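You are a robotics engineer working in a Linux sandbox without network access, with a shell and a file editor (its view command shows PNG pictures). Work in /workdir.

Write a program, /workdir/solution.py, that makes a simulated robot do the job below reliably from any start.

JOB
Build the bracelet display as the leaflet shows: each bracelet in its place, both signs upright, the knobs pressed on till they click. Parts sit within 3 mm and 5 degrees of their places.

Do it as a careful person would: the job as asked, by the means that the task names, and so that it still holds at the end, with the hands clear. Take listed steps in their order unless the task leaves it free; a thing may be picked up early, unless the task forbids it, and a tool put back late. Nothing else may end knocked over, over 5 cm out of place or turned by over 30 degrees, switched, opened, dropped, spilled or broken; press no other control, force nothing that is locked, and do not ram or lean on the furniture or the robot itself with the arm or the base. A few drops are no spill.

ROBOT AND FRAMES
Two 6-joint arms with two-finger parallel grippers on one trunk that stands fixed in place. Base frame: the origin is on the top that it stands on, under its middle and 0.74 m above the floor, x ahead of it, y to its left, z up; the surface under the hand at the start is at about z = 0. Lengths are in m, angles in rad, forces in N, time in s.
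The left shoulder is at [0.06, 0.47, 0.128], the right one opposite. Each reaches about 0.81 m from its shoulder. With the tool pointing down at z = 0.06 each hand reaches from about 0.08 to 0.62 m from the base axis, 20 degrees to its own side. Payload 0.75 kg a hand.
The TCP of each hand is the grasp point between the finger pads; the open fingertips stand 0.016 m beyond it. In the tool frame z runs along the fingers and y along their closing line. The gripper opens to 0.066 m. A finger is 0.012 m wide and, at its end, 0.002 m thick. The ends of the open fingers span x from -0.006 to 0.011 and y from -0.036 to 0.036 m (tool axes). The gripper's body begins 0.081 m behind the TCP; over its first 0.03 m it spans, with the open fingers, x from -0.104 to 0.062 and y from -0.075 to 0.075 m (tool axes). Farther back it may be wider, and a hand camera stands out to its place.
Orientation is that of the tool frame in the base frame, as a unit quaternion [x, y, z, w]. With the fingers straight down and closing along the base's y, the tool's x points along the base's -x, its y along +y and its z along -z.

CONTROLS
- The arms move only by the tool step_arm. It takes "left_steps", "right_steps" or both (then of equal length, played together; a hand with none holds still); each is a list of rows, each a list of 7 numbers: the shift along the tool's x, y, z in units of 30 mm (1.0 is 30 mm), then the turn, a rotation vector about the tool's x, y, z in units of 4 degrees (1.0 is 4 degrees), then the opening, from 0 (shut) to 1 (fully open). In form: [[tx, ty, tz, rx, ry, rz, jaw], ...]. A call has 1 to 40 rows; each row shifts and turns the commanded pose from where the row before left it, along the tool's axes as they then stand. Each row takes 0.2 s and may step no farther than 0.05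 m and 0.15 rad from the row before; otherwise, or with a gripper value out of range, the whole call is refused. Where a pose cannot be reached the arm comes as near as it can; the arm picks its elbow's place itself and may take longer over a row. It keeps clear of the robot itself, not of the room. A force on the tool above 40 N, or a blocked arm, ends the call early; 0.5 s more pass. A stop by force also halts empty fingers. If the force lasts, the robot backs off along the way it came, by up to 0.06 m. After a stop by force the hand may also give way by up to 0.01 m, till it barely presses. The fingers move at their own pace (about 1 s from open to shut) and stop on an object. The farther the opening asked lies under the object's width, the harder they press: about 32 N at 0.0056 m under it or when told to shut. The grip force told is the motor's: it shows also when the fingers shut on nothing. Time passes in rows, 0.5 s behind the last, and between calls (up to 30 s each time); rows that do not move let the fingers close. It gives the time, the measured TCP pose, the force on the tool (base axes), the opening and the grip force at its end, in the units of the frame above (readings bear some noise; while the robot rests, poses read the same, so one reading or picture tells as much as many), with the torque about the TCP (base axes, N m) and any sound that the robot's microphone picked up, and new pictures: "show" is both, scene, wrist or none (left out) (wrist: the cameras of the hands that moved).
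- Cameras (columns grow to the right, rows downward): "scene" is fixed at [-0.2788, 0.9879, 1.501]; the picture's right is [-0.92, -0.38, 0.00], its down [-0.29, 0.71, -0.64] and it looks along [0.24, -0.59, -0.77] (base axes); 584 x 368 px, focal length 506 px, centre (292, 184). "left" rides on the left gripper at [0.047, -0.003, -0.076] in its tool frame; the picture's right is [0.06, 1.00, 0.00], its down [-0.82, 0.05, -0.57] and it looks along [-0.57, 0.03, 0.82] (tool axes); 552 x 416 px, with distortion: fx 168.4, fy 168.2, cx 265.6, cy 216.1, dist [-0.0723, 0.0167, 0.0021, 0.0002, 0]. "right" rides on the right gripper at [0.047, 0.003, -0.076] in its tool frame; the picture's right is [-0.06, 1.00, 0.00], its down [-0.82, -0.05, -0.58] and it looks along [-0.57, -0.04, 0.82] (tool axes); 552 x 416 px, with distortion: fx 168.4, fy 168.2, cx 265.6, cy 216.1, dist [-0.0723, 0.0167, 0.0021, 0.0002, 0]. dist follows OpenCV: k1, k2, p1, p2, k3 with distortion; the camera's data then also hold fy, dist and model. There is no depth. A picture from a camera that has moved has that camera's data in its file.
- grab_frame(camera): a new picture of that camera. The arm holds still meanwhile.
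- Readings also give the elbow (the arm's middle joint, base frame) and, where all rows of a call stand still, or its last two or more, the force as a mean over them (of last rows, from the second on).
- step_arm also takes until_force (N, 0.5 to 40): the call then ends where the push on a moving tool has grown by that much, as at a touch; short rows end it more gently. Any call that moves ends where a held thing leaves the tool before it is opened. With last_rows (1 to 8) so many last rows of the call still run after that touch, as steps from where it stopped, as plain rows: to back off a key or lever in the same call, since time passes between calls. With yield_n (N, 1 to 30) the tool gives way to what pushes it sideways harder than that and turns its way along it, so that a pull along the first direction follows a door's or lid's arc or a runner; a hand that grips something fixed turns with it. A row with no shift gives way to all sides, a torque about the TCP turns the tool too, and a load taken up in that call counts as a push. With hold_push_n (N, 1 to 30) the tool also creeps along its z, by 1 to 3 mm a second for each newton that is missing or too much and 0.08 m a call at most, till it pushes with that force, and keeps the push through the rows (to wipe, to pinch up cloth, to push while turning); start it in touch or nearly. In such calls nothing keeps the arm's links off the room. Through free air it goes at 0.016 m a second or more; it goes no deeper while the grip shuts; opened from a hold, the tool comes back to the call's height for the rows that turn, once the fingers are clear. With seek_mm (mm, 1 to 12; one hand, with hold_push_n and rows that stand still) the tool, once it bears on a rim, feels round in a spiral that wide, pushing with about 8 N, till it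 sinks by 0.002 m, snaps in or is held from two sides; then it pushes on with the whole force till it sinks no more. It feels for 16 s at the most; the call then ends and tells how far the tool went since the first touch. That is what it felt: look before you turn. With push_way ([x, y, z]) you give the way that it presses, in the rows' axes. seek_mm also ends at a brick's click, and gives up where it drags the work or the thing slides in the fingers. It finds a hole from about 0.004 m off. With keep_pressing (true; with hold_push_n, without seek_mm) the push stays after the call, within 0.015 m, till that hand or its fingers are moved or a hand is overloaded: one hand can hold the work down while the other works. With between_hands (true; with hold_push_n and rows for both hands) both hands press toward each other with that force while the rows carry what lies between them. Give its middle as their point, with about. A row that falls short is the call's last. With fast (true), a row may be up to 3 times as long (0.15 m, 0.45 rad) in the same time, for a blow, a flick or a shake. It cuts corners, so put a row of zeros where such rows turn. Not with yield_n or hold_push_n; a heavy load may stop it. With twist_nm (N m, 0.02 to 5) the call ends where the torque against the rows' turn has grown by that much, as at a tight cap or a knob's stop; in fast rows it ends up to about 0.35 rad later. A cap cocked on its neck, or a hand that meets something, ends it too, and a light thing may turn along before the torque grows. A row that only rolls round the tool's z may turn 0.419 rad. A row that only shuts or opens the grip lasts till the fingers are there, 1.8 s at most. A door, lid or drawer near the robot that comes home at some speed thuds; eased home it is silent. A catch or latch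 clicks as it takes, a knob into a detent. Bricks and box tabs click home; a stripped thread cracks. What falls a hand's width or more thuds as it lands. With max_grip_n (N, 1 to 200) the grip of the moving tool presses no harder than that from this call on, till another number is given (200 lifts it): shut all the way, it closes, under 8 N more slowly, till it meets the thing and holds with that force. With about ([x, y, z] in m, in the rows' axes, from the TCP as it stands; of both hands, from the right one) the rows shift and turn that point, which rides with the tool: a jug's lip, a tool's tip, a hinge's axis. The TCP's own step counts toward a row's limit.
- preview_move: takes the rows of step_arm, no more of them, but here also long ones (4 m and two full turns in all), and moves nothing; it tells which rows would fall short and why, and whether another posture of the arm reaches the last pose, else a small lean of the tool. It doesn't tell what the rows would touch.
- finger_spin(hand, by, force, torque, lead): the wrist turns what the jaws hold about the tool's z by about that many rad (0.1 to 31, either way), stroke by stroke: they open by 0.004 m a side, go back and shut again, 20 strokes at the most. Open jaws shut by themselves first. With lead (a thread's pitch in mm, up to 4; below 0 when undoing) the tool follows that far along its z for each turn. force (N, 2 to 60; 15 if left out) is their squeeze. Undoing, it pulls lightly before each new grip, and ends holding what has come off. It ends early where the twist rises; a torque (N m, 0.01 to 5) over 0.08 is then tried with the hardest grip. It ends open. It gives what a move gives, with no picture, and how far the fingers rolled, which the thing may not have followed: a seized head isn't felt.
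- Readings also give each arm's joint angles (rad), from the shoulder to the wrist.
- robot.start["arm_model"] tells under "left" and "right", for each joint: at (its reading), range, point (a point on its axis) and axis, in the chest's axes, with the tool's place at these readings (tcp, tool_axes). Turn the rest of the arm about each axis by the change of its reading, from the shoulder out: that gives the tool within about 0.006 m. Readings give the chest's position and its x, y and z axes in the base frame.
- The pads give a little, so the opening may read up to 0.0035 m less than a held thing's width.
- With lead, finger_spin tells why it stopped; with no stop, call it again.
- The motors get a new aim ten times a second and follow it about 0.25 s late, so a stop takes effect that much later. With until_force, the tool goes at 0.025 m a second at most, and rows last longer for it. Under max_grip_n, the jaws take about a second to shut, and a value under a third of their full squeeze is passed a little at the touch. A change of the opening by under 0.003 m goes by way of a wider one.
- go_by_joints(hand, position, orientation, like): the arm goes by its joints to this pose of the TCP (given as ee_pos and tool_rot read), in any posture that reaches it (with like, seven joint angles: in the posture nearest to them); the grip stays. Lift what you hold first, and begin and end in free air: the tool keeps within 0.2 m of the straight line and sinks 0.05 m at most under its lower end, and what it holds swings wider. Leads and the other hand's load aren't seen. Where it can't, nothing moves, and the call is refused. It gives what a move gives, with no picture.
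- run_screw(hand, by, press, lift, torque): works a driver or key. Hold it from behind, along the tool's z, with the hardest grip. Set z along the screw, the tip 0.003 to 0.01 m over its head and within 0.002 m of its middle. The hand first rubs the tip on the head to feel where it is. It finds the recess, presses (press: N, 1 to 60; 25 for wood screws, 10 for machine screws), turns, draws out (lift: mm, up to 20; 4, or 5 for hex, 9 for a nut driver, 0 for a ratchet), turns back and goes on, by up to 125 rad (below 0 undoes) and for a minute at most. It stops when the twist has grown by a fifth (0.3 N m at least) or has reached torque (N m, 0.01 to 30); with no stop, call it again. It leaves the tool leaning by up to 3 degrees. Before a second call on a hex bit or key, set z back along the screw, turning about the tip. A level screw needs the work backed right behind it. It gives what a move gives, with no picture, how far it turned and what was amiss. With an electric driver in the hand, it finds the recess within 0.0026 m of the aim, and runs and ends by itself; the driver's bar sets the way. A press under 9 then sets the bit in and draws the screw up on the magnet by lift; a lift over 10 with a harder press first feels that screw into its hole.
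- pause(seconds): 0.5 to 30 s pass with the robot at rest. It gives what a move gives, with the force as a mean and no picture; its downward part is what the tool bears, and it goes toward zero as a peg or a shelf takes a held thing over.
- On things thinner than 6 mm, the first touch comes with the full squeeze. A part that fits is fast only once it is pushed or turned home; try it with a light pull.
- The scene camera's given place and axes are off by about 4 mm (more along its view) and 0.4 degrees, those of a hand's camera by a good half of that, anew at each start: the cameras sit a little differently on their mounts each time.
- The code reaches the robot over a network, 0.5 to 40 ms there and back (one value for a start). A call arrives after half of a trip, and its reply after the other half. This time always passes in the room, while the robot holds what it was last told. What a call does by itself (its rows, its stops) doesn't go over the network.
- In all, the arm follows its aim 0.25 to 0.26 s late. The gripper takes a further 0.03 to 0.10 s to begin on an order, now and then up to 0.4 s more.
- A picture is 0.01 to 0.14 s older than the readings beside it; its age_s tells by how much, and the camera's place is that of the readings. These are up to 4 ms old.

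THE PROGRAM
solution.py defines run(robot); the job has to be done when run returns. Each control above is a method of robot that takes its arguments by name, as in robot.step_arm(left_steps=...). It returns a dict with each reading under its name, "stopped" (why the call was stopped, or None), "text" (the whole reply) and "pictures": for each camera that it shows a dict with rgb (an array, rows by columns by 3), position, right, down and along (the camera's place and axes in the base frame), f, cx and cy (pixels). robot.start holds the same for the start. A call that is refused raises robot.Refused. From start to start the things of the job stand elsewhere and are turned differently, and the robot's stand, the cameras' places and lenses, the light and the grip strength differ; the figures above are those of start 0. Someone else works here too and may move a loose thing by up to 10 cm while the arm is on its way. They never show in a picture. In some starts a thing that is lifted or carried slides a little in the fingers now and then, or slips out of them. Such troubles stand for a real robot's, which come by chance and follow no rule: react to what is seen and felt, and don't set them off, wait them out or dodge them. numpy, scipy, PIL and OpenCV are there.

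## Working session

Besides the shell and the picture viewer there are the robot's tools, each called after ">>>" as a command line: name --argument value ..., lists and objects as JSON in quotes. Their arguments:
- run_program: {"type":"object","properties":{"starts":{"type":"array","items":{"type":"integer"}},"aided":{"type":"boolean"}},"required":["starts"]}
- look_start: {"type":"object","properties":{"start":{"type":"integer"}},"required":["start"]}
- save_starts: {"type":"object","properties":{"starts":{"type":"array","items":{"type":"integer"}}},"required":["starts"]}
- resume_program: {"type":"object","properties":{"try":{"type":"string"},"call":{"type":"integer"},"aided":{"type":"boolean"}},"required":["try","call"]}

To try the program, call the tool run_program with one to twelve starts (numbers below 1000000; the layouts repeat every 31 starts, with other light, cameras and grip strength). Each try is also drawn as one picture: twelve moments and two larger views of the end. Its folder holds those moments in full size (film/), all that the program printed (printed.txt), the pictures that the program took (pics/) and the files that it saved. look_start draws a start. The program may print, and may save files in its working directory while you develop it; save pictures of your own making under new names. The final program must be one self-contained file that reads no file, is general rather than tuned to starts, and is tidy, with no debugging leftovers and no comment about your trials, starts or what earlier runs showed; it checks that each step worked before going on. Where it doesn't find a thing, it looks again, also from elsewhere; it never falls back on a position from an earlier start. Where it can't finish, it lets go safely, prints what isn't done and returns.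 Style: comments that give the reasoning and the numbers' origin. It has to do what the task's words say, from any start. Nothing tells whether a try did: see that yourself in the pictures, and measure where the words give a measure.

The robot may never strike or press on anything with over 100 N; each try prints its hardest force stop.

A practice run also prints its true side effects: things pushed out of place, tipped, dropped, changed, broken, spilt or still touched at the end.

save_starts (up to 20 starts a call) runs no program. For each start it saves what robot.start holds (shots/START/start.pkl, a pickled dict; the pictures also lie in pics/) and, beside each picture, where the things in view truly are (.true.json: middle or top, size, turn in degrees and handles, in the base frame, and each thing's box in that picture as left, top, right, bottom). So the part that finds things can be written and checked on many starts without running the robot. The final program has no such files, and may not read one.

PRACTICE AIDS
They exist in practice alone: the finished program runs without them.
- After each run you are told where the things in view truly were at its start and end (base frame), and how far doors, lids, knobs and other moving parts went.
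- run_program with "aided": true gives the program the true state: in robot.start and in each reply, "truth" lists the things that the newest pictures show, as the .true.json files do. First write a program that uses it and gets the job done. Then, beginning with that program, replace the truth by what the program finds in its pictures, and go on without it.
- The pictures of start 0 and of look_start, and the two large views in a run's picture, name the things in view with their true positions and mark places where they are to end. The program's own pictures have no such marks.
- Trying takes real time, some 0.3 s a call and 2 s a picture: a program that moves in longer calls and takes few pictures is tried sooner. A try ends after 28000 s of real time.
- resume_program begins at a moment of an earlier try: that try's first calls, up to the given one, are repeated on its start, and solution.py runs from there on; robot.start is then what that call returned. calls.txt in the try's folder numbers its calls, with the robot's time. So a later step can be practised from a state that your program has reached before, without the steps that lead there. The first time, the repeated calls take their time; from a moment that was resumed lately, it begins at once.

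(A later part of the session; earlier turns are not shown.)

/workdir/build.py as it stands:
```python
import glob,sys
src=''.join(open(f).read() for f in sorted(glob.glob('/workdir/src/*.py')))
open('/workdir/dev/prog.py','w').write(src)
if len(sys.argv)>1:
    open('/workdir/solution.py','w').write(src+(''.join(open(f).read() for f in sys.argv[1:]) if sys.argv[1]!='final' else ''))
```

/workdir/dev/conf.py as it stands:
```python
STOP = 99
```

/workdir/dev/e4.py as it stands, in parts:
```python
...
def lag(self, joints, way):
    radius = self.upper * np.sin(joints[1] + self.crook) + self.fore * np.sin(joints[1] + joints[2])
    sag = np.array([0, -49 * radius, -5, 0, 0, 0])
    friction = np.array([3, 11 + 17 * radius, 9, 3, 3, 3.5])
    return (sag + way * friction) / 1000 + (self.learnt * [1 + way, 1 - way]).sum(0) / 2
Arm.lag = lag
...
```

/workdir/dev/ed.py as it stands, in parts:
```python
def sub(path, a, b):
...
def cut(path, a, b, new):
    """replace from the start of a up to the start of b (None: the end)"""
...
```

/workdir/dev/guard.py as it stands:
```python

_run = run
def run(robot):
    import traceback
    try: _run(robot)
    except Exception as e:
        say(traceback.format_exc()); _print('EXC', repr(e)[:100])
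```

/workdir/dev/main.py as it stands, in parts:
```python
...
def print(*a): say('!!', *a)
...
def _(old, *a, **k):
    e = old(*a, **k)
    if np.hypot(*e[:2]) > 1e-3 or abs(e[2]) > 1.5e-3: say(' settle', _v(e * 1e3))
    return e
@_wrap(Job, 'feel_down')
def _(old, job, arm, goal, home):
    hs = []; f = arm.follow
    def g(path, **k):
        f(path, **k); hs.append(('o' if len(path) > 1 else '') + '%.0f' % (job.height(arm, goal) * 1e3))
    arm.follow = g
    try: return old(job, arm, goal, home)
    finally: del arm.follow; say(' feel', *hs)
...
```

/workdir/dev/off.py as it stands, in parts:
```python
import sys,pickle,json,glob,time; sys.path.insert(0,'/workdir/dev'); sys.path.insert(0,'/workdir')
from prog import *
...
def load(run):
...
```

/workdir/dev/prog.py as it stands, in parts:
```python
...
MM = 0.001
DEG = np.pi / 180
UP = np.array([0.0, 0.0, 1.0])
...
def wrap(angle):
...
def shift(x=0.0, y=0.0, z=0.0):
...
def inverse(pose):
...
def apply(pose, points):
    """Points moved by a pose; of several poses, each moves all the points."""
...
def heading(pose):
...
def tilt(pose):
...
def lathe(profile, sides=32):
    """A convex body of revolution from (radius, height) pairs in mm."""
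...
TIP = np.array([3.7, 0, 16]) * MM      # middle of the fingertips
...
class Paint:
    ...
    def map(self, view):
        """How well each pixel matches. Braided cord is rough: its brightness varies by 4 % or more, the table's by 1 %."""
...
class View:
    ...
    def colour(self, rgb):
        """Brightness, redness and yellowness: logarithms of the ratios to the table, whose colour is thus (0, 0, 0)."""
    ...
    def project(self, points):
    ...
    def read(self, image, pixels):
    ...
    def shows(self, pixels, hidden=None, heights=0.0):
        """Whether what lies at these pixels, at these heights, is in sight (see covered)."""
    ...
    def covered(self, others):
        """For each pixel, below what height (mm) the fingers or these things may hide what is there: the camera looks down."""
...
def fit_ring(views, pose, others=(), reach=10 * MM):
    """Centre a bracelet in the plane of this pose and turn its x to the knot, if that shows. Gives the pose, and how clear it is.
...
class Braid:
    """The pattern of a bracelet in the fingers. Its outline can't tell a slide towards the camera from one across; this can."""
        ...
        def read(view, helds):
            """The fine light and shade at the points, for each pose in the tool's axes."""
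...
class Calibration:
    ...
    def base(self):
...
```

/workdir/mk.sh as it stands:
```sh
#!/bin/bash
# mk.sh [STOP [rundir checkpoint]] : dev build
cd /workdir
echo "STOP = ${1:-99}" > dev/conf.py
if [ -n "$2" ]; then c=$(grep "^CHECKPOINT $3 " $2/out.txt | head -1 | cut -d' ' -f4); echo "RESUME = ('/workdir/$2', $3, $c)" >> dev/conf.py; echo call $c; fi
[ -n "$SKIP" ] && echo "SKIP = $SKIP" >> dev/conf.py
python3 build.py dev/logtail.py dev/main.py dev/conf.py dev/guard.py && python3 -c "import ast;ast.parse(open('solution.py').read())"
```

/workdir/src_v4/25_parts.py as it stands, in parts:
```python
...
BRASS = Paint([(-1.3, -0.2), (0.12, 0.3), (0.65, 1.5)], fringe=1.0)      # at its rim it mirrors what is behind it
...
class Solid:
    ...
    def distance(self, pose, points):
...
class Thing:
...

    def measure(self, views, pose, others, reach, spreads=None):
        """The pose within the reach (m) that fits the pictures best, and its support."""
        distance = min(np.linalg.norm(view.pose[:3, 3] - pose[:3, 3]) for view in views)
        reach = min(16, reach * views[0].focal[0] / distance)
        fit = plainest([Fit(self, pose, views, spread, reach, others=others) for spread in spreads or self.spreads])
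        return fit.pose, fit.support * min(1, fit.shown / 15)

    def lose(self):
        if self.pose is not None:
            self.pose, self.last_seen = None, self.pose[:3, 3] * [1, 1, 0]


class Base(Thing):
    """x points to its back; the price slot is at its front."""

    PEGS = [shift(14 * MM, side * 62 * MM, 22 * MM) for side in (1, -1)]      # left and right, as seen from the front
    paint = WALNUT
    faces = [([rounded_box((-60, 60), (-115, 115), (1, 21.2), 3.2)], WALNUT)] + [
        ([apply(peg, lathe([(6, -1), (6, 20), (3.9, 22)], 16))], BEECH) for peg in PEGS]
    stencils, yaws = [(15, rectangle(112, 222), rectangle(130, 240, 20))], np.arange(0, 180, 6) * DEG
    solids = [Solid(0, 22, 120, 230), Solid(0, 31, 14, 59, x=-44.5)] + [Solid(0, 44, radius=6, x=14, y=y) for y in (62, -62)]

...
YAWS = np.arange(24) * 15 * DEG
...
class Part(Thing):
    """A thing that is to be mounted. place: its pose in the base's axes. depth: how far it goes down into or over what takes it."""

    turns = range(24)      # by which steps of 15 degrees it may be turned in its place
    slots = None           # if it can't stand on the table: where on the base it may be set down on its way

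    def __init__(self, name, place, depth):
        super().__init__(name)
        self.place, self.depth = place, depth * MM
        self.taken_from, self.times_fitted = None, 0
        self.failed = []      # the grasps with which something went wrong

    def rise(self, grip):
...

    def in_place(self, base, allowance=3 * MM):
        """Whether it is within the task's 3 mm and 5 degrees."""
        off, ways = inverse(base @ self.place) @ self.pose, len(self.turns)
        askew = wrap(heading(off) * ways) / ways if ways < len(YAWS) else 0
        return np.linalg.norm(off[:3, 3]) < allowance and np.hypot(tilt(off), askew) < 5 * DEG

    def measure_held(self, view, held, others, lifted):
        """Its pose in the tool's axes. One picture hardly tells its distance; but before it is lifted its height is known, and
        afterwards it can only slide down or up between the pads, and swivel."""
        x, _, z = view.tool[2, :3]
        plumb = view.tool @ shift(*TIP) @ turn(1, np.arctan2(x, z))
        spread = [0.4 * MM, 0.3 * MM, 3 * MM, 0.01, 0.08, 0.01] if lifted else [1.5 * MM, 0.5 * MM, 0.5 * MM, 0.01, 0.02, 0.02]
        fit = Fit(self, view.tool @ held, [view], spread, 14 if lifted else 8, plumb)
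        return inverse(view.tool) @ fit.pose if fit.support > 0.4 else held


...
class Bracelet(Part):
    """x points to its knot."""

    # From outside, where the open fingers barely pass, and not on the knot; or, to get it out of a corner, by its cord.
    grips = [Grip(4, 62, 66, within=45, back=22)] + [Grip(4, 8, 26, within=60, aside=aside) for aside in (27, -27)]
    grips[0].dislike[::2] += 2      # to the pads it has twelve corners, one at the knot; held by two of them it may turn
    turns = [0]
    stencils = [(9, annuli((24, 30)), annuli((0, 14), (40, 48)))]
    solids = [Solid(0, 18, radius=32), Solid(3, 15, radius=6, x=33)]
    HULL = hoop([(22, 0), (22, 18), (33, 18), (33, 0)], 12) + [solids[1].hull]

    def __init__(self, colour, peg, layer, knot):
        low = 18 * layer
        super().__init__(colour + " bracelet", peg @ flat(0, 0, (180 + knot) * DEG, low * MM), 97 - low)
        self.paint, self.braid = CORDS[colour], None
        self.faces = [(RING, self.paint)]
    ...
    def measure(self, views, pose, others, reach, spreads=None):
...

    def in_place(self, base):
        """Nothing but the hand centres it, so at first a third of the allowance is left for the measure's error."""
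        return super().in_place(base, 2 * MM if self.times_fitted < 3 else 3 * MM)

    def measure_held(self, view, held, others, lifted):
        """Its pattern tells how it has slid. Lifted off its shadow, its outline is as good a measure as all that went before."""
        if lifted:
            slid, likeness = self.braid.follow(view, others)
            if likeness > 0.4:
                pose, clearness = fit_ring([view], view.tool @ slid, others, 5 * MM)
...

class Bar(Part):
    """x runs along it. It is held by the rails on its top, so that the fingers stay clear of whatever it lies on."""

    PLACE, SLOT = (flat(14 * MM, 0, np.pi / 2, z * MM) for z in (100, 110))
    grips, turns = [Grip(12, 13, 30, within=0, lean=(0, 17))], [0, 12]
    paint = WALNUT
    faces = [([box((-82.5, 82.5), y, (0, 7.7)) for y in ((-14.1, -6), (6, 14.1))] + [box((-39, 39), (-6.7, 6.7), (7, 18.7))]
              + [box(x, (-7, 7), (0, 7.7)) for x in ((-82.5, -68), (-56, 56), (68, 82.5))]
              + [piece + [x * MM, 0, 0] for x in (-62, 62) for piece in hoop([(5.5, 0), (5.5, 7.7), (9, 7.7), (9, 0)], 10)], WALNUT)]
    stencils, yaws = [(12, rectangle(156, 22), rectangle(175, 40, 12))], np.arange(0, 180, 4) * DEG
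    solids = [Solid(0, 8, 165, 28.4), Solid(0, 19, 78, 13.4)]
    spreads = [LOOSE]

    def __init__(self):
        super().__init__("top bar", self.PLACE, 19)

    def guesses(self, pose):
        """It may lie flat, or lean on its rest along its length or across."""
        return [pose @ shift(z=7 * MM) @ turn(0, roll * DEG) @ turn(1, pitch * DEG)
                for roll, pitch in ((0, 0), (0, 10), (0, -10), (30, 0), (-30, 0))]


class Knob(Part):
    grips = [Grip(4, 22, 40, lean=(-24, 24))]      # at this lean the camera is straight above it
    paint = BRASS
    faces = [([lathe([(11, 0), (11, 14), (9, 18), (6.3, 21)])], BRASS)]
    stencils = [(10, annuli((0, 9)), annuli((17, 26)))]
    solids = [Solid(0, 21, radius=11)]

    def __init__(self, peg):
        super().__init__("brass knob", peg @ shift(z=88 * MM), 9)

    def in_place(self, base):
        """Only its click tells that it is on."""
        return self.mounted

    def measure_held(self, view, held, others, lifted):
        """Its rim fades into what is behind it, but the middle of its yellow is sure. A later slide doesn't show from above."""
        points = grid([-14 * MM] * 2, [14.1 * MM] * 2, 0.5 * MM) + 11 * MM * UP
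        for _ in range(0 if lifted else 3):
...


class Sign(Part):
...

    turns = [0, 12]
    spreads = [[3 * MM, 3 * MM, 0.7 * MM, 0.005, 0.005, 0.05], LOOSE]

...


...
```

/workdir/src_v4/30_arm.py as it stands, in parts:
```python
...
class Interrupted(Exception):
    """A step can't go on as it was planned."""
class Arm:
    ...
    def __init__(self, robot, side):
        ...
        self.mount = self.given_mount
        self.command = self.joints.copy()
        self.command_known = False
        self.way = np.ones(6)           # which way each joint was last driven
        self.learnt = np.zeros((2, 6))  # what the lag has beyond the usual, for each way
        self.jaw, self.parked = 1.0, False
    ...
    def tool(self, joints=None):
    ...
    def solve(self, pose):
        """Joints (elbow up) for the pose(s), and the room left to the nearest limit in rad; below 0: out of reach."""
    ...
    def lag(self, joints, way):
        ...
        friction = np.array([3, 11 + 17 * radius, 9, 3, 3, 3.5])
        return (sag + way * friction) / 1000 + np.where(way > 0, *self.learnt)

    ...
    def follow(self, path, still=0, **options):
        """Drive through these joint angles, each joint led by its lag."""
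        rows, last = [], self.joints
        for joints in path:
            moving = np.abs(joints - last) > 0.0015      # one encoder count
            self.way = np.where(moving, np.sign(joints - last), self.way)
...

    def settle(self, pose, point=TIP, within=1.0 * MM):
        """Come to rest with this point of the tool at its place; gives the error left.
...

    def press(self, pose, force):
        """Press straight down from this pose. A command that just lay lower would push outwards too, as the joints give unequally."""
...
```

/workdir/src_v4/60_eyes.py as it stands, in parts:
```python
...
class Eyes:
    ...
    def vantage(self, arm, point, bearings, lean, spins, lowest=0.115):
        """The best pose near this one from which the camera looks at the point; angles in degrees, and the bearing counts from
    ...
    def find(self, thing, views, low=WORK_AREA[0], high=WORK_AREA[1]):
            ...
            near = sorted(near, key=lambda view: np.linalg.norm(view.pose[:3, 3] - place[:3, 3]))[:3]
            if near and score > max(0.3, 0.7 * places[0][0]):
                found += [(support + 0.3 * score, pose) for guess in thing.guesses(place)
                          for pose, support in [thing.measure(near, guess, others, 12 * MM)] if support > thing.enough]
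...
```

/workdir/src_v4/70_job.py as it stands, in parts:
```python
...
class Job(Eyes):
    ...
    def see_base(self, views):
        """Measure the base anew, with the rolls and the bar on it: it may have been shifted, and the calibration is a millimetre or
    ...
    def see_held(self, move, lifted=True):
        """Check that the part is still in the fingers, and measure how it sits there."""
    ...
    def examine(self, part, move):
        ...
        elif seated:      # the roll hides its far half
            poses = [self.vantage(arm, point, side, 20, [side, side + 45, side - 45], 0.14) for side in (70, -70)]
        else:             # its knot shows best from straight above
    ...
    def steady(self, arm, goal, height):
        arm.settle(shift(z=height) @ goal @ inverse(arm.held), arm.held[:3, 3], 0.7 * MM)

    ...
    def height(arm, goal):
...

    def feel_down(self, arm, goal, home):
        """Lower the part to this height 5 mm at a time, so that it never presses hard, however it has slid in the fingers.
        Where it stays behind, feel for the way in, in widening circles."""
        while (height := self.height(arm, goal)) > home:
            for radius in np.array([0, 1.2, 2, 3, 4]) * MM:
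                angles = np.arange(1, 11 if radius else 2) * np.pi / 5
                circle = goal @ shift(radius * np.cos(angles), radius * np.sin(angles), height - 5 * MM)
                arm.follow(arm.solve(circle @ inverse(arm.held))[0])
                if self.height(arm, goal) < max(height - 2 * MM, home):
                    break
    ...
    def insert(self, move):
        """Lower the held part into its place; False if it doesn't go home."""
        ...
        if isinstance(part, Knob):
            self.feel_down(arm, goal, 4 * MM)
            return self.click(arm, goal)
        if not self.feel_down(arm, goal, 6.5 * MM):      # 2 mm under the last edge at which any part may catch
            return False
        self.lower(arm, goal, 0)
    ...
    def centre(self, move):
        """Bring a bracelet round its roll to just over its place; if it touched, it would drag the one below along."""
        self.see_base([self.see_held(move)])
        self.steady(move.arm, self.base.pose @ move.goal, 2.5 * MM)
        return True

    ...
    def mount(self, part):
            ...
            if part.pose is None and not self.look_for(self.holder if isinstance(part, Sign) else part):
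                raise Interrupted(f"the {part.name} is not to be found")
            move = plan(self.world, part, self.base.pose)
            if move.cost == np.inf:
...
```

```bash
cd /workdir
grep -B4 -A1 "isn't in the fingers" runs/02[0-3]*/out.txt | cut -c6-140; cat > dev/t64.py <<'E'
from off import *
for run in sys.argv[1:]:
    log=load(run); prev={}
    for e in log[1:]:
        if e[0]=='step_arm' and e[2]['stopped']:
            s='right' if 'right_steps' in e[1] else 'left'; print(run,e[2]['t'],e[2]['stopped'][:60],len(e[1][s+'_steps']),prev.get(s),e[2][s+'_ee_pos'],e[2].get('heard'))
        if e[0]=='step_arm':
            for s in('right','left'): prev[s]=e[2][s+'_ee_pos']
E
python3 dev/t64.py runs/01[6-9]* runs/02[0-3]*
```

```text
runs/018_start3 254.8 stopped in row 3 (right hand): it sank and bears again, or i 3 [0.344, -0.0904, 0.1405] [0.3418, -0.0892, 0.1295] None
runs/018_start3 315.8 stopped in row 9 (right hand): the held thing left the tool; 11 [0.1049, 0.0205, 0.0594] [0.3005, -0.0154, 0.185] None
runs/020_start0 470.8 stopped in row 14 (right hand): the held thing left the tool 34 [0.363, -0.0062, 0.167] [0.4584, -0.1352, 0.1737] thud
runs/022_start3 182.5 stopped in row 1 (right hand): the force on the tool passed  1 [0.3216, -0.4179, 0.0284] [0.3213, -0.4169, 0.0291] None
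runs/022_start3 204.4 stopped in row 1 (right hand): the force on the tool passed  1 [0.327, -0.4471, 0.0318] [0.3286, -0.4464, 0.0332] None
```

```bash
cd /workdir; grep -h '^!!' runs/02[0-3]*/out.txt | grep -v find | sort | uniq -c; grep -A12 "left the tool" runs/020_start0/out.txt | cut -c1-140; grep -B8 "left the tool" runs/020_start0/out.txt | cut -c1-140; sed -n '/CHECKPOINT 6/,/CHECKPOINT 7/p' runs/023_start12/out.txt | cut -c1-100 | head -12
```

```text
      1 !!   and then: stopped in row 14 (right hand): the held thing left the tool; the commanded pose is now the measured one
      1 !! Giving up: no grasp of the price sign is in reach and clear.
      1 !! Giving up: the pink bracelet is not to be found.
      3 !! Giving up: the white bracelet won't go into its place.
      1 !! Not done: pink bracelet, yellow bracelet, white bracelet, grey bracelet, top bar, brass knob, brass knob, price sign, header sign
      1 !! Not done: price sign, header sign
      3 !! Not done: white bracelet, grey bracelet, top bar, brass knob, brass knob, price sign, header sign
      4 !! The display is built.
      6 !! brass knob: it doesn't go into its place
      1 !! pink bracelet: it doesn't go into its place
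      1 !! pink bracelet: it isn't where it was
      1 !! pink bracelet: the grip is not as wide as the part
      1 !! price sign: it isn't where it was
      1 !! purple bracelet: stopped in row 1 (right hand): the force on the tool passed its limit at 40 N (the readings are from after the stop); the commanded pose is now the measured one
      1 !! purple bracelet: stopped in row 1 (right hand): the force on the tool passed its limit at 42 N (the readings are from after the stop); the commanded pose is now the measured one
      1 !! purple bracelet: the fingers are held up
      2 !! white bracelet: a pose is out of reach
      8 !! white bracelet: it isn't where it was
     22 !! white bracelet: no grasp is in reach and clear
!!   and then: stopped in row 14 (right hand): the held thing left the tool; the commanded pose is now the measured one
!! find pink bracelet [453.1 -113.6 0.0] T[-0.7 1.4 -0.0]y-0
pink c361 r g0 y150 l0 $5.2 relay[100.0 -180.0]
 look#59 0.94 [0.2 0.1 0.0][0.0 0.0 -0.5] T[-0.9 1.3 -0.0]y0 k65
 last#60 0.86 [0.7 -0.6 0.0][0.0 0.0 -0.2] T[-1.5 1.9 -0.0]y0 k58
 settle [3.6 1.0 18.6]
 settle [-2.2 -0.6 -1.8]
!! pink bracelet: the grip is not as wide as the part
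!! find pink bracelet [470.8 -96.2 0.0] T[1.3 1.3 -0.0]y-0
pink c398 r g0 y165 l12 $2.4 
 look#61 0.93 [0.4 -0.1 0.0][0.0 0.0 -0.6] T[0.9 1.4 -0.0]y0 k54
 last#62 0.88 [0.1 0.6 0.0][0.0 0.0 -1.0] T[0.8 0.8 -0.0]y1 k36
 held#63 0.78 w60.7 [-1.6 -0.6 0.3][-0.0 -0.0 0.0] T[-0.3 0.7 0.8]y0
 settle [1.5 0.6 6.2]
 insert False n19 [-1.4 -1.5 9.8]
 held#57 0.73 w60.6 [1.7 -0.3 0.4][0.0 -0.0 -0.0] T[3.8 -2.7 -10.4]y1t1
 base#58 0.95 [-1.2 0.7 0.7][-0.1 -0.0 0.3] 
 catch47 n1 [-0.5 1.5 39.4]
 settle [1.8 0.2 5.8]
 insert False n18 [-1.8 -0.4 9.9]
!! pink bracelet: it doesn't go into its place
!!   and then: stopped in row 14 (right hand): the held thing left the tool; the commanded pose is now the measured one
CHECKPOINT 6 call 361 t 476.8 cpu 64
white c361 l g1 y15 l-12 $3.4 relay[140.0 -40.0]
 look#78 0.64 [-0.3 -0.9 0.0][0.0 0.0 -0.8] T[1.0 -0.7 -0.8]y-1
 last#79 0.35 [-0.0 -1.4 0.0][0.0 0.0 0.0]
 held#80  w8.3 [0.0 0.0 0.0][0.0 0.0 0.0]
 held#81 0.85  [-0.9 0.7 -0.2][0.0 0.0 0.0]
 held#82 0.76  [-0.2 0.4 -0.0][0.0 0.0 0.0]
 settle [-0.1 -0.8 1.8]
 release [0.7 -1.3 2.8]
white c392 r g0 y345 l12 $0.5 
 look#83 0.73 [1.9 0.7 0.0][0.0 0.0 2.2] T[1.6 1.9 0.9]y-0
 last#84 0.46 [-1.1 -0.2 0.0][0.0 0.0 0.0]
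```

```bash
cd /workdir; cat > tmp/e.py <<'E'
import sys; sys.path.insert(0,'/workdir/dev')
from ed import *
f='30_arm.py'
sub(f,'''        self.command = self.joints.copy()
        self.command_known = False
        self.way = np.ones(6)           # which way each joint was last driven
''','''        self.aim = self.command = self.joints
        self.command_known = False
        self.way = np.ones(6)           # which way each joint was last driven; 0: it is to stay where it is
''')
sub(f,"np.where(way > 0, *self.learnt)","(self.learnt * [1 + way, 1 - way]).sum(0) / 2")
sub(f,'''        rows, last = [], self.joints
''','''        rows, last, self.aim = [], self.joints, path[-1]
''')
cut(f,'    def settle(','    def press(','''    def settle(self, pose, point=TIP):
        """Come to rest with this point of the tool within 0.5 mm of its place, and 1.5 mm of its height; gives the error left.

        What is left in free air is lag that wasn't allowed for, and is learnt; not so if the tool stays too high: that is a touch.
        """
        before, held_up = self.learnt.copy(), 0
        for _ in range(12):
            self.learnt = np.clip(self.learnt + 0.5 * np.array([self.way > 0, self.way < 0]) * (self.aim - self.joints), -0.015, 0.015)
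            error = apply(self.tool(), point) - apply(pose, point)
            held_up = held_up + 1 if error[2] > 1.5 * MM else 0
            off = np.hypot(*error[:2]) if abs(error[2]) < 1.5 * MM else np.inf
            if held_up == 5:
                self.learnt = before
            if held_up == 5 or off < 0.5 * MM:
                break
            aim = self.solve(pose)[0]
            if off < 3 * MM:      # the large joints stick, and then jump by 2 mm: they are relieved, and the wrist does the rest
                levers = (apply(self.tool(self.joints + 1e-6 * np.eye(6)[3:5]), point) - apply(self.tool(), point))[:, :2] / 1e-6
                aim[:5] = self.joints[:5] - np.r_[0, 0, 0, np.linalg.solve(levers.T, error[:2])]
                self.way = self.way * (np.abs(aim - self.joints) > self.COUNT)
            self.follow([aim])
        return error

''')
sub(f,"> 0.0015      # one encoder count","> self.COUNT")
sub(f,"    GIVE =","    COUNT = 0.0015                   # rad: one step of an encoder\n    GIVE =")
f='25_parts.py'
cut(f,'    def in_place(self, base, allowance','    def measure_held(self, view, held, others, lifted):\n        """Its pose in','''    def in_place(self, base):
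        """Whether it is within the task's 3 mm and 5 degrees. After its first two fittings, the room that is left for
        the measure's error is given up bit by bit."""
        share = np.interp(self.times_fitted, [2, 5], [self.share, 1])
        off, ways = inverse(base @ self.place) @ self.pose, len(self.turns)
        askew = wrap(heading(off) * ways) / ways if ways < len(YAWS) else 0
        return np.linalg.norm(off[:3, 3]) < share * 3 * MM and np.hypot(tilt(off), askew) < share * 5 * DEG

''')
sub(f,'''    slots = None           # if''','''    share = 0.7            # of the task's allowance, which it may use up at first
    rails = 0              # under this height over its seat it can only move along its x
    slots = None           # if''')
sub(f,'''    turns = [0]
''','''    turns, share = [0], 0.5      # nothing but the hand centres it
''')
cut(f,'''    def measure(self, views, pose, others, reach, spreads=None):
        pose, clearness''','class Bar(','''    def measure(self, views, pose, others, reach, spreads=None):
        found, clearness = fit_ring(views, pose, others, reach)
        # On the display its knot is half hidden among others: a small turn is the measure's error, a large one a mistake.
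        if pose[2, 3] > 15 * MM and not 7 * DEG < abs(heading(inverse(pose) @ found)) < 25 * DEG:
            found[:3, :3] = pose[:3, :3]
        circle = apply(found, lathe([(27, 9), (27, 15)], 60))
        matches = np.concatenate([view.read(self.paint.map(view), pixels[view.shows(pixels, view.covered(others), circle[:, 2])])
                                  for view in views for pixels in [view.project(circle)]] + [[0]])
        # Only its better lit half tells its colour. Shadows on the bare table are up to 0.55 clear, bracelets 0.85 or more.
        return found, np.mean(matches[matches >= np.median(matches)]) * np.clip((clearness - 0.5) / 0.35, 0, 1)

    def measure_held(self, view, held, others, lifted):
        """From so near its outline is too ragged to go by; its pattern tells how it has slid."""
        if lifted:
            slid, likeness = self.braid.follow(view, others)
            held = slid if likeness > 0.4 else held
        self.braid = Braid(view, held, others)
        return held


''')
sub(f,'''    turns = [0, 12]
    spreads''','''    turns, rails = [0, 12], 7.5 * MM      # a slot's rails are 9 mm high, the stops at its ends 6 mm
    spreads''')
f='70_job.py'
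sub(f,", arm.held[:3, 3], 0.7 * MM)",", arm.held[:3, 3])")
sub(f,'''                circle = goal @ shift(radius * np.cos(angles), radius * np.sin(angles), height - 5 * MM)
''','''                circle = goal @ shift(radius * np.cos(angles), radius * np.sin(angles) * (height > arm.part.rails), height - 5 * MM)
''')
sub(f,'''        if not self.feel_down(arm, goal, 6.5 * MM):      # 2 mm under the last edge at which any part may catch
''','''        if not self.feel_down(arm, goal, 3.5 * MM):      # well under the last edge at which any part may catch
''')
sub(f,'''        self.see_base([self.see_held(move)])
        self.steady(move.arm, self.base.pose @ move.goal, 2.5 * MM)
''','''        self.see_held(move)
        self.steady(move.arm, self.base.pose @ move.goal, 4 * MM)
''')
sub(f,"self.vantage(arm, point, side, 20, [side, side + 45, side - 45], 0.14) for side in (70, -70)]",
      "self.vantage(arm, point, side * np.array([70, 45, 20]), 20, side * np.array([70, 115, 25]), 0.14) for side in (1, -1)]")
sub(f,'''                raise Interrupted(f"the {part.name} is not to be found")
''','''                if part.taken_from is None:
                    raise Interrupted(f"the {part.name} is not to be found")
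                part.pose = self.base.pose @ part.place      # it isn't on the table, so it may have dropped into its place
''')
f='60_eyes.py'
sub(f,'''            if near and score > max(0.3, 0.7 * places[0][0]):
''','''            taken = any(solid.distance(other.pose, place[:3, 3] + 5 * MM * UP) < 0 for other in others for solid in other.solids)
            if near and not taken and score > max(0.3, 0.7 * places[0][0]):
''')
E
python3 tmp/e.py; sed -i 's/^for _c in (Part, Bracelet, Knob): _wrap(_c, .measure_held.)(_held)/&\ndel _c/' dev/main.py; sed -i 's/> 1e-3 or abs(e\[2\]) > 1.5e-3/> .7e-3 or abs(e[2]) > 1.5e-3/' dev/main.py; ./mk.sh; cat dev/smoke.py | head -30
```

```text
"""Runs solution.py on a kinematic fake robot that shows logged pictures: only to catch crashes in the later steps."""
from off import *
import prog
run=sys.argv[1]; C=cases(run); log=load(run)
job=ck(run,int(sys.argv[2])); 
for k,(n,V) in C.items():
    T=things(n); t=[x for x in T if x.name==n['thing']][0]; others=[x for x in T if x.pose is not None and x is not t]
    if n['what']=='held':
        lifted=C[k-1][0]['what']=='held' or (getattr(keep,'name',0)==t.name and C[k-1][0]['what']=='base' and C[k-2][0]['what']=='held') if k>3 else False
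        if not lifted: keep=t; h=n['held']
        t0=time.time(); h2=keep.measure_held(V[0],h,others,lifted)
        if isinstance(t,Bracelet) and np.linalg.norm((n['pose']-T[0].pose)[:2,3])<.08 and n['pose'][2,3]>.015: print(k,t.name[:4],truerr(V[0],T,t,n['pose']).round(1),truerr(V[0],T,t,V[0].tool@h2).round(1),'%.1fs'%(time.time()-t0),end=' | ')
        h=h2
```

```bash
cd /workdir; cat > tmp/e.py <<'E'
import sys; sys.path.insert(0,'/workdir/dev')
from ed import *
f='25_parts.py'
sub(f,'''    rails = 0              # under''','''    home = 6.5 * MM        # at this height over its seat it is past the last edge at which it may catch
    rails = 0              # under''')
sub(f,'''    turns, rails = [0, 12], 7.5 * MM ''','''    turns = [0, 12]
    rails, home = 7.5 * MM, 3.5 * MM ''')
sub(f,'''    paint = BRASS
''','''    paint, home = BRASS, 4 * MM
''')
f='70_job.py'
sub(f,"def feel_down(self, arm, goal, home):","def feel_down(self, arm, goal):")
sub(f,"Lower the part to this height 5 mm at a time","Lower the part 5 mm at a time")
sub(f,"self.height(arm, goal)) > home:","self.height(arm, goal)) > arm.part.home:")
sub(f,"2 * MM, home):","2 * MM, arm.part.home):")
sub(f,"self.feel_down(arm, goal, 4 * MM)","self.feel_down(arm, goal)")
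sub(f,"self.feel_down(arm, goal, 3.5 * MM):      # well under the last edge at which any part may catch","self.feel_down(arm, goal):")
f='/workdir/dev/main.py'
sub(f,"def _(old, job, arm, goal, home):","def _(old, job, arm, goal):")
sub(f,"old(job, arm, goal, home)","old(job, arm, goal)")
E
python3 tmp/e.py; ./mk.sh; cat dev/replay.py | head -30
```

```text
# python3 dev/replay.py rundir : runs the current solution.py against the logged replies, in tmp/replay
import sys,os,pickle,runpy,cv2,shutil
run=os.path.abspath(sys.argv[1]); f=open(run+'/log.pkl','rb')
class End(BaseException): pass
class R:
    class Refused(Exception): pass
    def __init__(s): s.start=s.next('start')
    def next(s,name):
        while True:
            try: e=pickle.load(f)
            except EOFError: raise End()
            if e[0]=='note': continue
            if e[0]=='refused': raise s.Refused(e[2])
            if e[0]!=name: print('diverged',e[0],name); raise End()
            r=e[2]; r['pictures']={c:dict(p,rgb=cv2.imdecode(p['rgb'],1)) for c,p in r['pictures'].items()}; return r
    def __getattr__(s,n): return lambda **k: s.next(n)
shutil.rmtree('/workdir/tmp/replay',True); os.makedirs('/workdir/tmp/replay'); os.chdir('/workdir/tmp/replay')
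try: runpy.run_path('/workdir/solution.py')['run'](R())
except End: pass
```

```bash
cd /workdir; ./mk.sh 3
```

```text
(no output)
```

>>> run_program --starts '[33]' --aided true

```text
start 33: the program ran to its end; ended at 234 s after 165 calls; force stops 0; side effects: none; picture: runs/027_start33/film.png
truly, at the start (base frame, m): display base middle [0.36, -0.08, 0.022], turned -90.0 degrees; display roll middle [0.366, 0.209, 0.049], turned 172.0 degrees; display roll middle [0.475, -0.104, 0.049], turned 64.0 degrees; purple bracelet middle [0.074, -0.25, 0.009], turned 64.0 degrees; teal bracelet middle [0.17, 0.088, 0.009], turned 51.0 degrees; pink bracelet middle [0.187, -0.211, 0.009], turned -85.0 degrees; yellow bracelet middle [0.499, 0.212, 0.009], turned -175.0 degrees; white bracelet middle [0.422, 0.104, 0.009], turned -105.0 degrees; grey bracelet middle [0.34, -0.269, 0.009], turned 3.0 degrees; top bar middle [0.151, -0.102, 0.019], turned -17.0 degrees; header sign middle [0.27, -0.388, 0.035], turned -102.0 degrees; price sign middle [0.212, -0.376, 0.03], turned -102.0 degrees; brass knob middle [0.305, 0.245, 0.011], turned -178.0 degrees; brass knob middle [0.191, 0.194, 0.011], turned 84.0 degrees; bar rest middle [0.184, -0.059, 0.006], turned -69.0 degrees; hand crank middle [0.404, 0.32, 0.031], turned -180.0 degrees
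truly, at the end (base frame, m): display base middle [0.36, -0.08, 0.022], turned -90.0 degrees; display roll middle [0.374, -0.018, 0.071], turned -180.0 degrees; display roll middle [0.374, -0.142, 0.071], turned 72.0 degrees; purple bracelet middle [0.371, -0.02, 0.031], turned -155.0 degrees; teal bracelet middle [0.17, 0.088, 0.009], turned 51.0 degrees; pink bracelet middle [0.187, -0.211, 0.009], turned -85.0 degrees; yellow bracelet middle [0.499, 0.212, 0.009], turned -175.0 degrees; white bracelet middle [0.422, 0.104, 0.009], turned -105.0 degrees; grey bracelet middle [0.34, -0.269, 0.009], turned 3.0 degrees; top bar middle [0.151, -0.102, 0.019], turned -17.0 degrees; header sign middle [0.27, -0.388, 0.035], turned -102.0 degrees; price sign middle [0.212, -0.376, 0.03], turned -102.0 degrees; brass knob middle [0.305, 0.245, 0.011], turned -178.0 degrees; brass knob middle [0.191, 0.194, 0.011], turned 84.0 degrees; sign holder middle [0.241, -0.382, 0.01], turned -102.0 degrees; cover plate middle [0.26, 0.397, 0.013], turned -90.0 degrees
```

```bash
cd /workdir; cut -c1-130 runs/027_start33/out.txt
```

```text
begin [8, 8] 1
CHECKPOINT 0 call 44 t 85.0 cpu 19
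display c44 l g0 y285 l24 $0.1 
 look#1 1.00 [0.0 -0.2 1.0][0.2 0.1 1.0] T[0.1 0.5 -0.5]
 last#2 1.00 [0.1 0.1 0.3][0.1 -0.0 -0.3]
 held#3 0.80 w34.3 [0.1 0.2 -0.4][-0.1 1.0 0.3]
 held#4 0.79  [0.5 0.1 -0.4][-0.1 0.7 0.0]
 held#5 0.82  [0.0 -0.0 0.2][-0.0 -0.1 -0.0] T[0.1 0.6 0.1]t2
 base#6 0.96 [0.1 -1.4 -0.9]
 feel 22 21 o16 12 9 4
 release [-0.0 0.3 1.1]
 base#7 0.98/0.99 [-0.5 0.7 -0.3]
 look#8 1.00 [-0.4 0.1 -0.5][0.1 0.1 -0.2] T[-0.2 0.8 1.5]
CHECKPOINT 1 call 84 t 137.5 cpu 21
display c84 r g0 y45 l24 $0.0 
 look#9 1.00 [0.3 -0.3 0.6][-0.1 0.1 -0.1] T[-0.6 -0.2 -0.8]
 last#10 1.00 [-0.8 -0.3 -0.1][-0.0 0.1 0.4]
 held#11 0.94 w34.4 [-0.5 0.1 -0.8][-0.3 1.6 -0.1]
 held#12 0.90  [0.1 -0.0 -0.2][-0.0 0.2 -0.1]
 held#13 0.88  [0.2 0.1 -0.1][-0.1 0.2 -0.0] T[-1.7 -1.6 -1.0]t2
 base#14 0.87 [0.4 0.8 -0.3]
 feel 22 22 o17 13 7 3
 release [0.2 0.2 0.5]
 base#15 0.90/0.95 [0.2 0.1 -1.2]
 look#16 0.98 [-0.2 -1.0 0.3][-0.1 -0.0 0.1] T[0.2 1.1 -0.6]
CHECKPOINT 2 call 118 t 174.9 cpu 24
purple c118 r g0 y165 l24 $2.6 
 look#17 1.00 [1.2 -0.6 0.0][0.0 0.0 0.2] T[0.1 0.1 -0.9]y1
 last#18 1.00 [-0.5 -0.6 0.0][0.0 0.0 0.0]
 held#19  w60.7 [0.0 0.0 0.0][0.0 0.0 0.0]
 held#20 0.93  [0.0 0.0 0.0][0.0 0.0 0.0]
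 held#21 0.86  [-1.5 0.0 5.5][0.0 0.0 0.0] T[0.1 0.6 -2.3]y-0t3
 base#22 0.93 [-0.2 -0.4 -0.2]
 held#23 0.94  [0.0 0.0 0.0][0.0 0.0 0.0] T[-0.8 0.2 -1.0]y0t2
 release [0.3 -0.4 4.3]
 base#24 0.98/0.99 [1.0 -0.0 -1.2]
 look#25 1.00 [0.5 -0.6 -0.0][0.0 0.0 0.0] T[0.3 -0.0 -1.1]y-0
!! Not done: teal bracelet, pink bracelet, yellow bracelet, white bracelet, grey bracelet, top bar, brass knob, brass knob, price 
END t 233.9 cpu 27
VERDICT disp 0.0/0/0/0 disp 0.0/0/-0/0 purp 0.8/0/0/0 teal 307.0/-22/-104/0 pink 266.8/-40/95/0 yell 376.7/-40/5/0 whit 134.1/-58/
```

```bash
cd /workdir; ./mk.sh; cat > dev/sum.sh <<'E'
#!/bin/bash
# short summary of runs: troubles, carries per part, verdict
for r in "$@"; do echo "== $r $(grep -h '^END' $r/out.txt) carries: $(grep -v '^ \|^CHECK\|^!!\|^END\|^VERD\|^begin' $r/out.txt | cut -c1-2 | uniq -c | awk '{printf "%s%s ", $2, $1}')"
grep '^!!\|Error\|Traceback' $r/out.txt | grep -v 'is built\|find .* False' | cut -c1-110 | uniq -c | sed 's/^ *1 //' | head -${N:-8}
grep -h VERDICT $r/out.txt | python3 -c "
import sys,re
for l in sys.stdin:
    it=re.findall(r'(\w+) +(\S+)/(\S+)/(\S+)/(\S+)',l); bad=[x for x in it if (float(x[1])**2+float(x[2])**2)**.5>2.4 or abs(float(x[3]))>3 or float(x[4])>1]
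    print('   rings',*[x[1] for x in it[2:8]],'| flagged:',*['%s %s/%s/%s/%s'%x for x in bad[:4]],re.findall(r'\w+\?',l) or '')"
done
E
chmod +x dev/sum.sh
```

```text
(no output)
```

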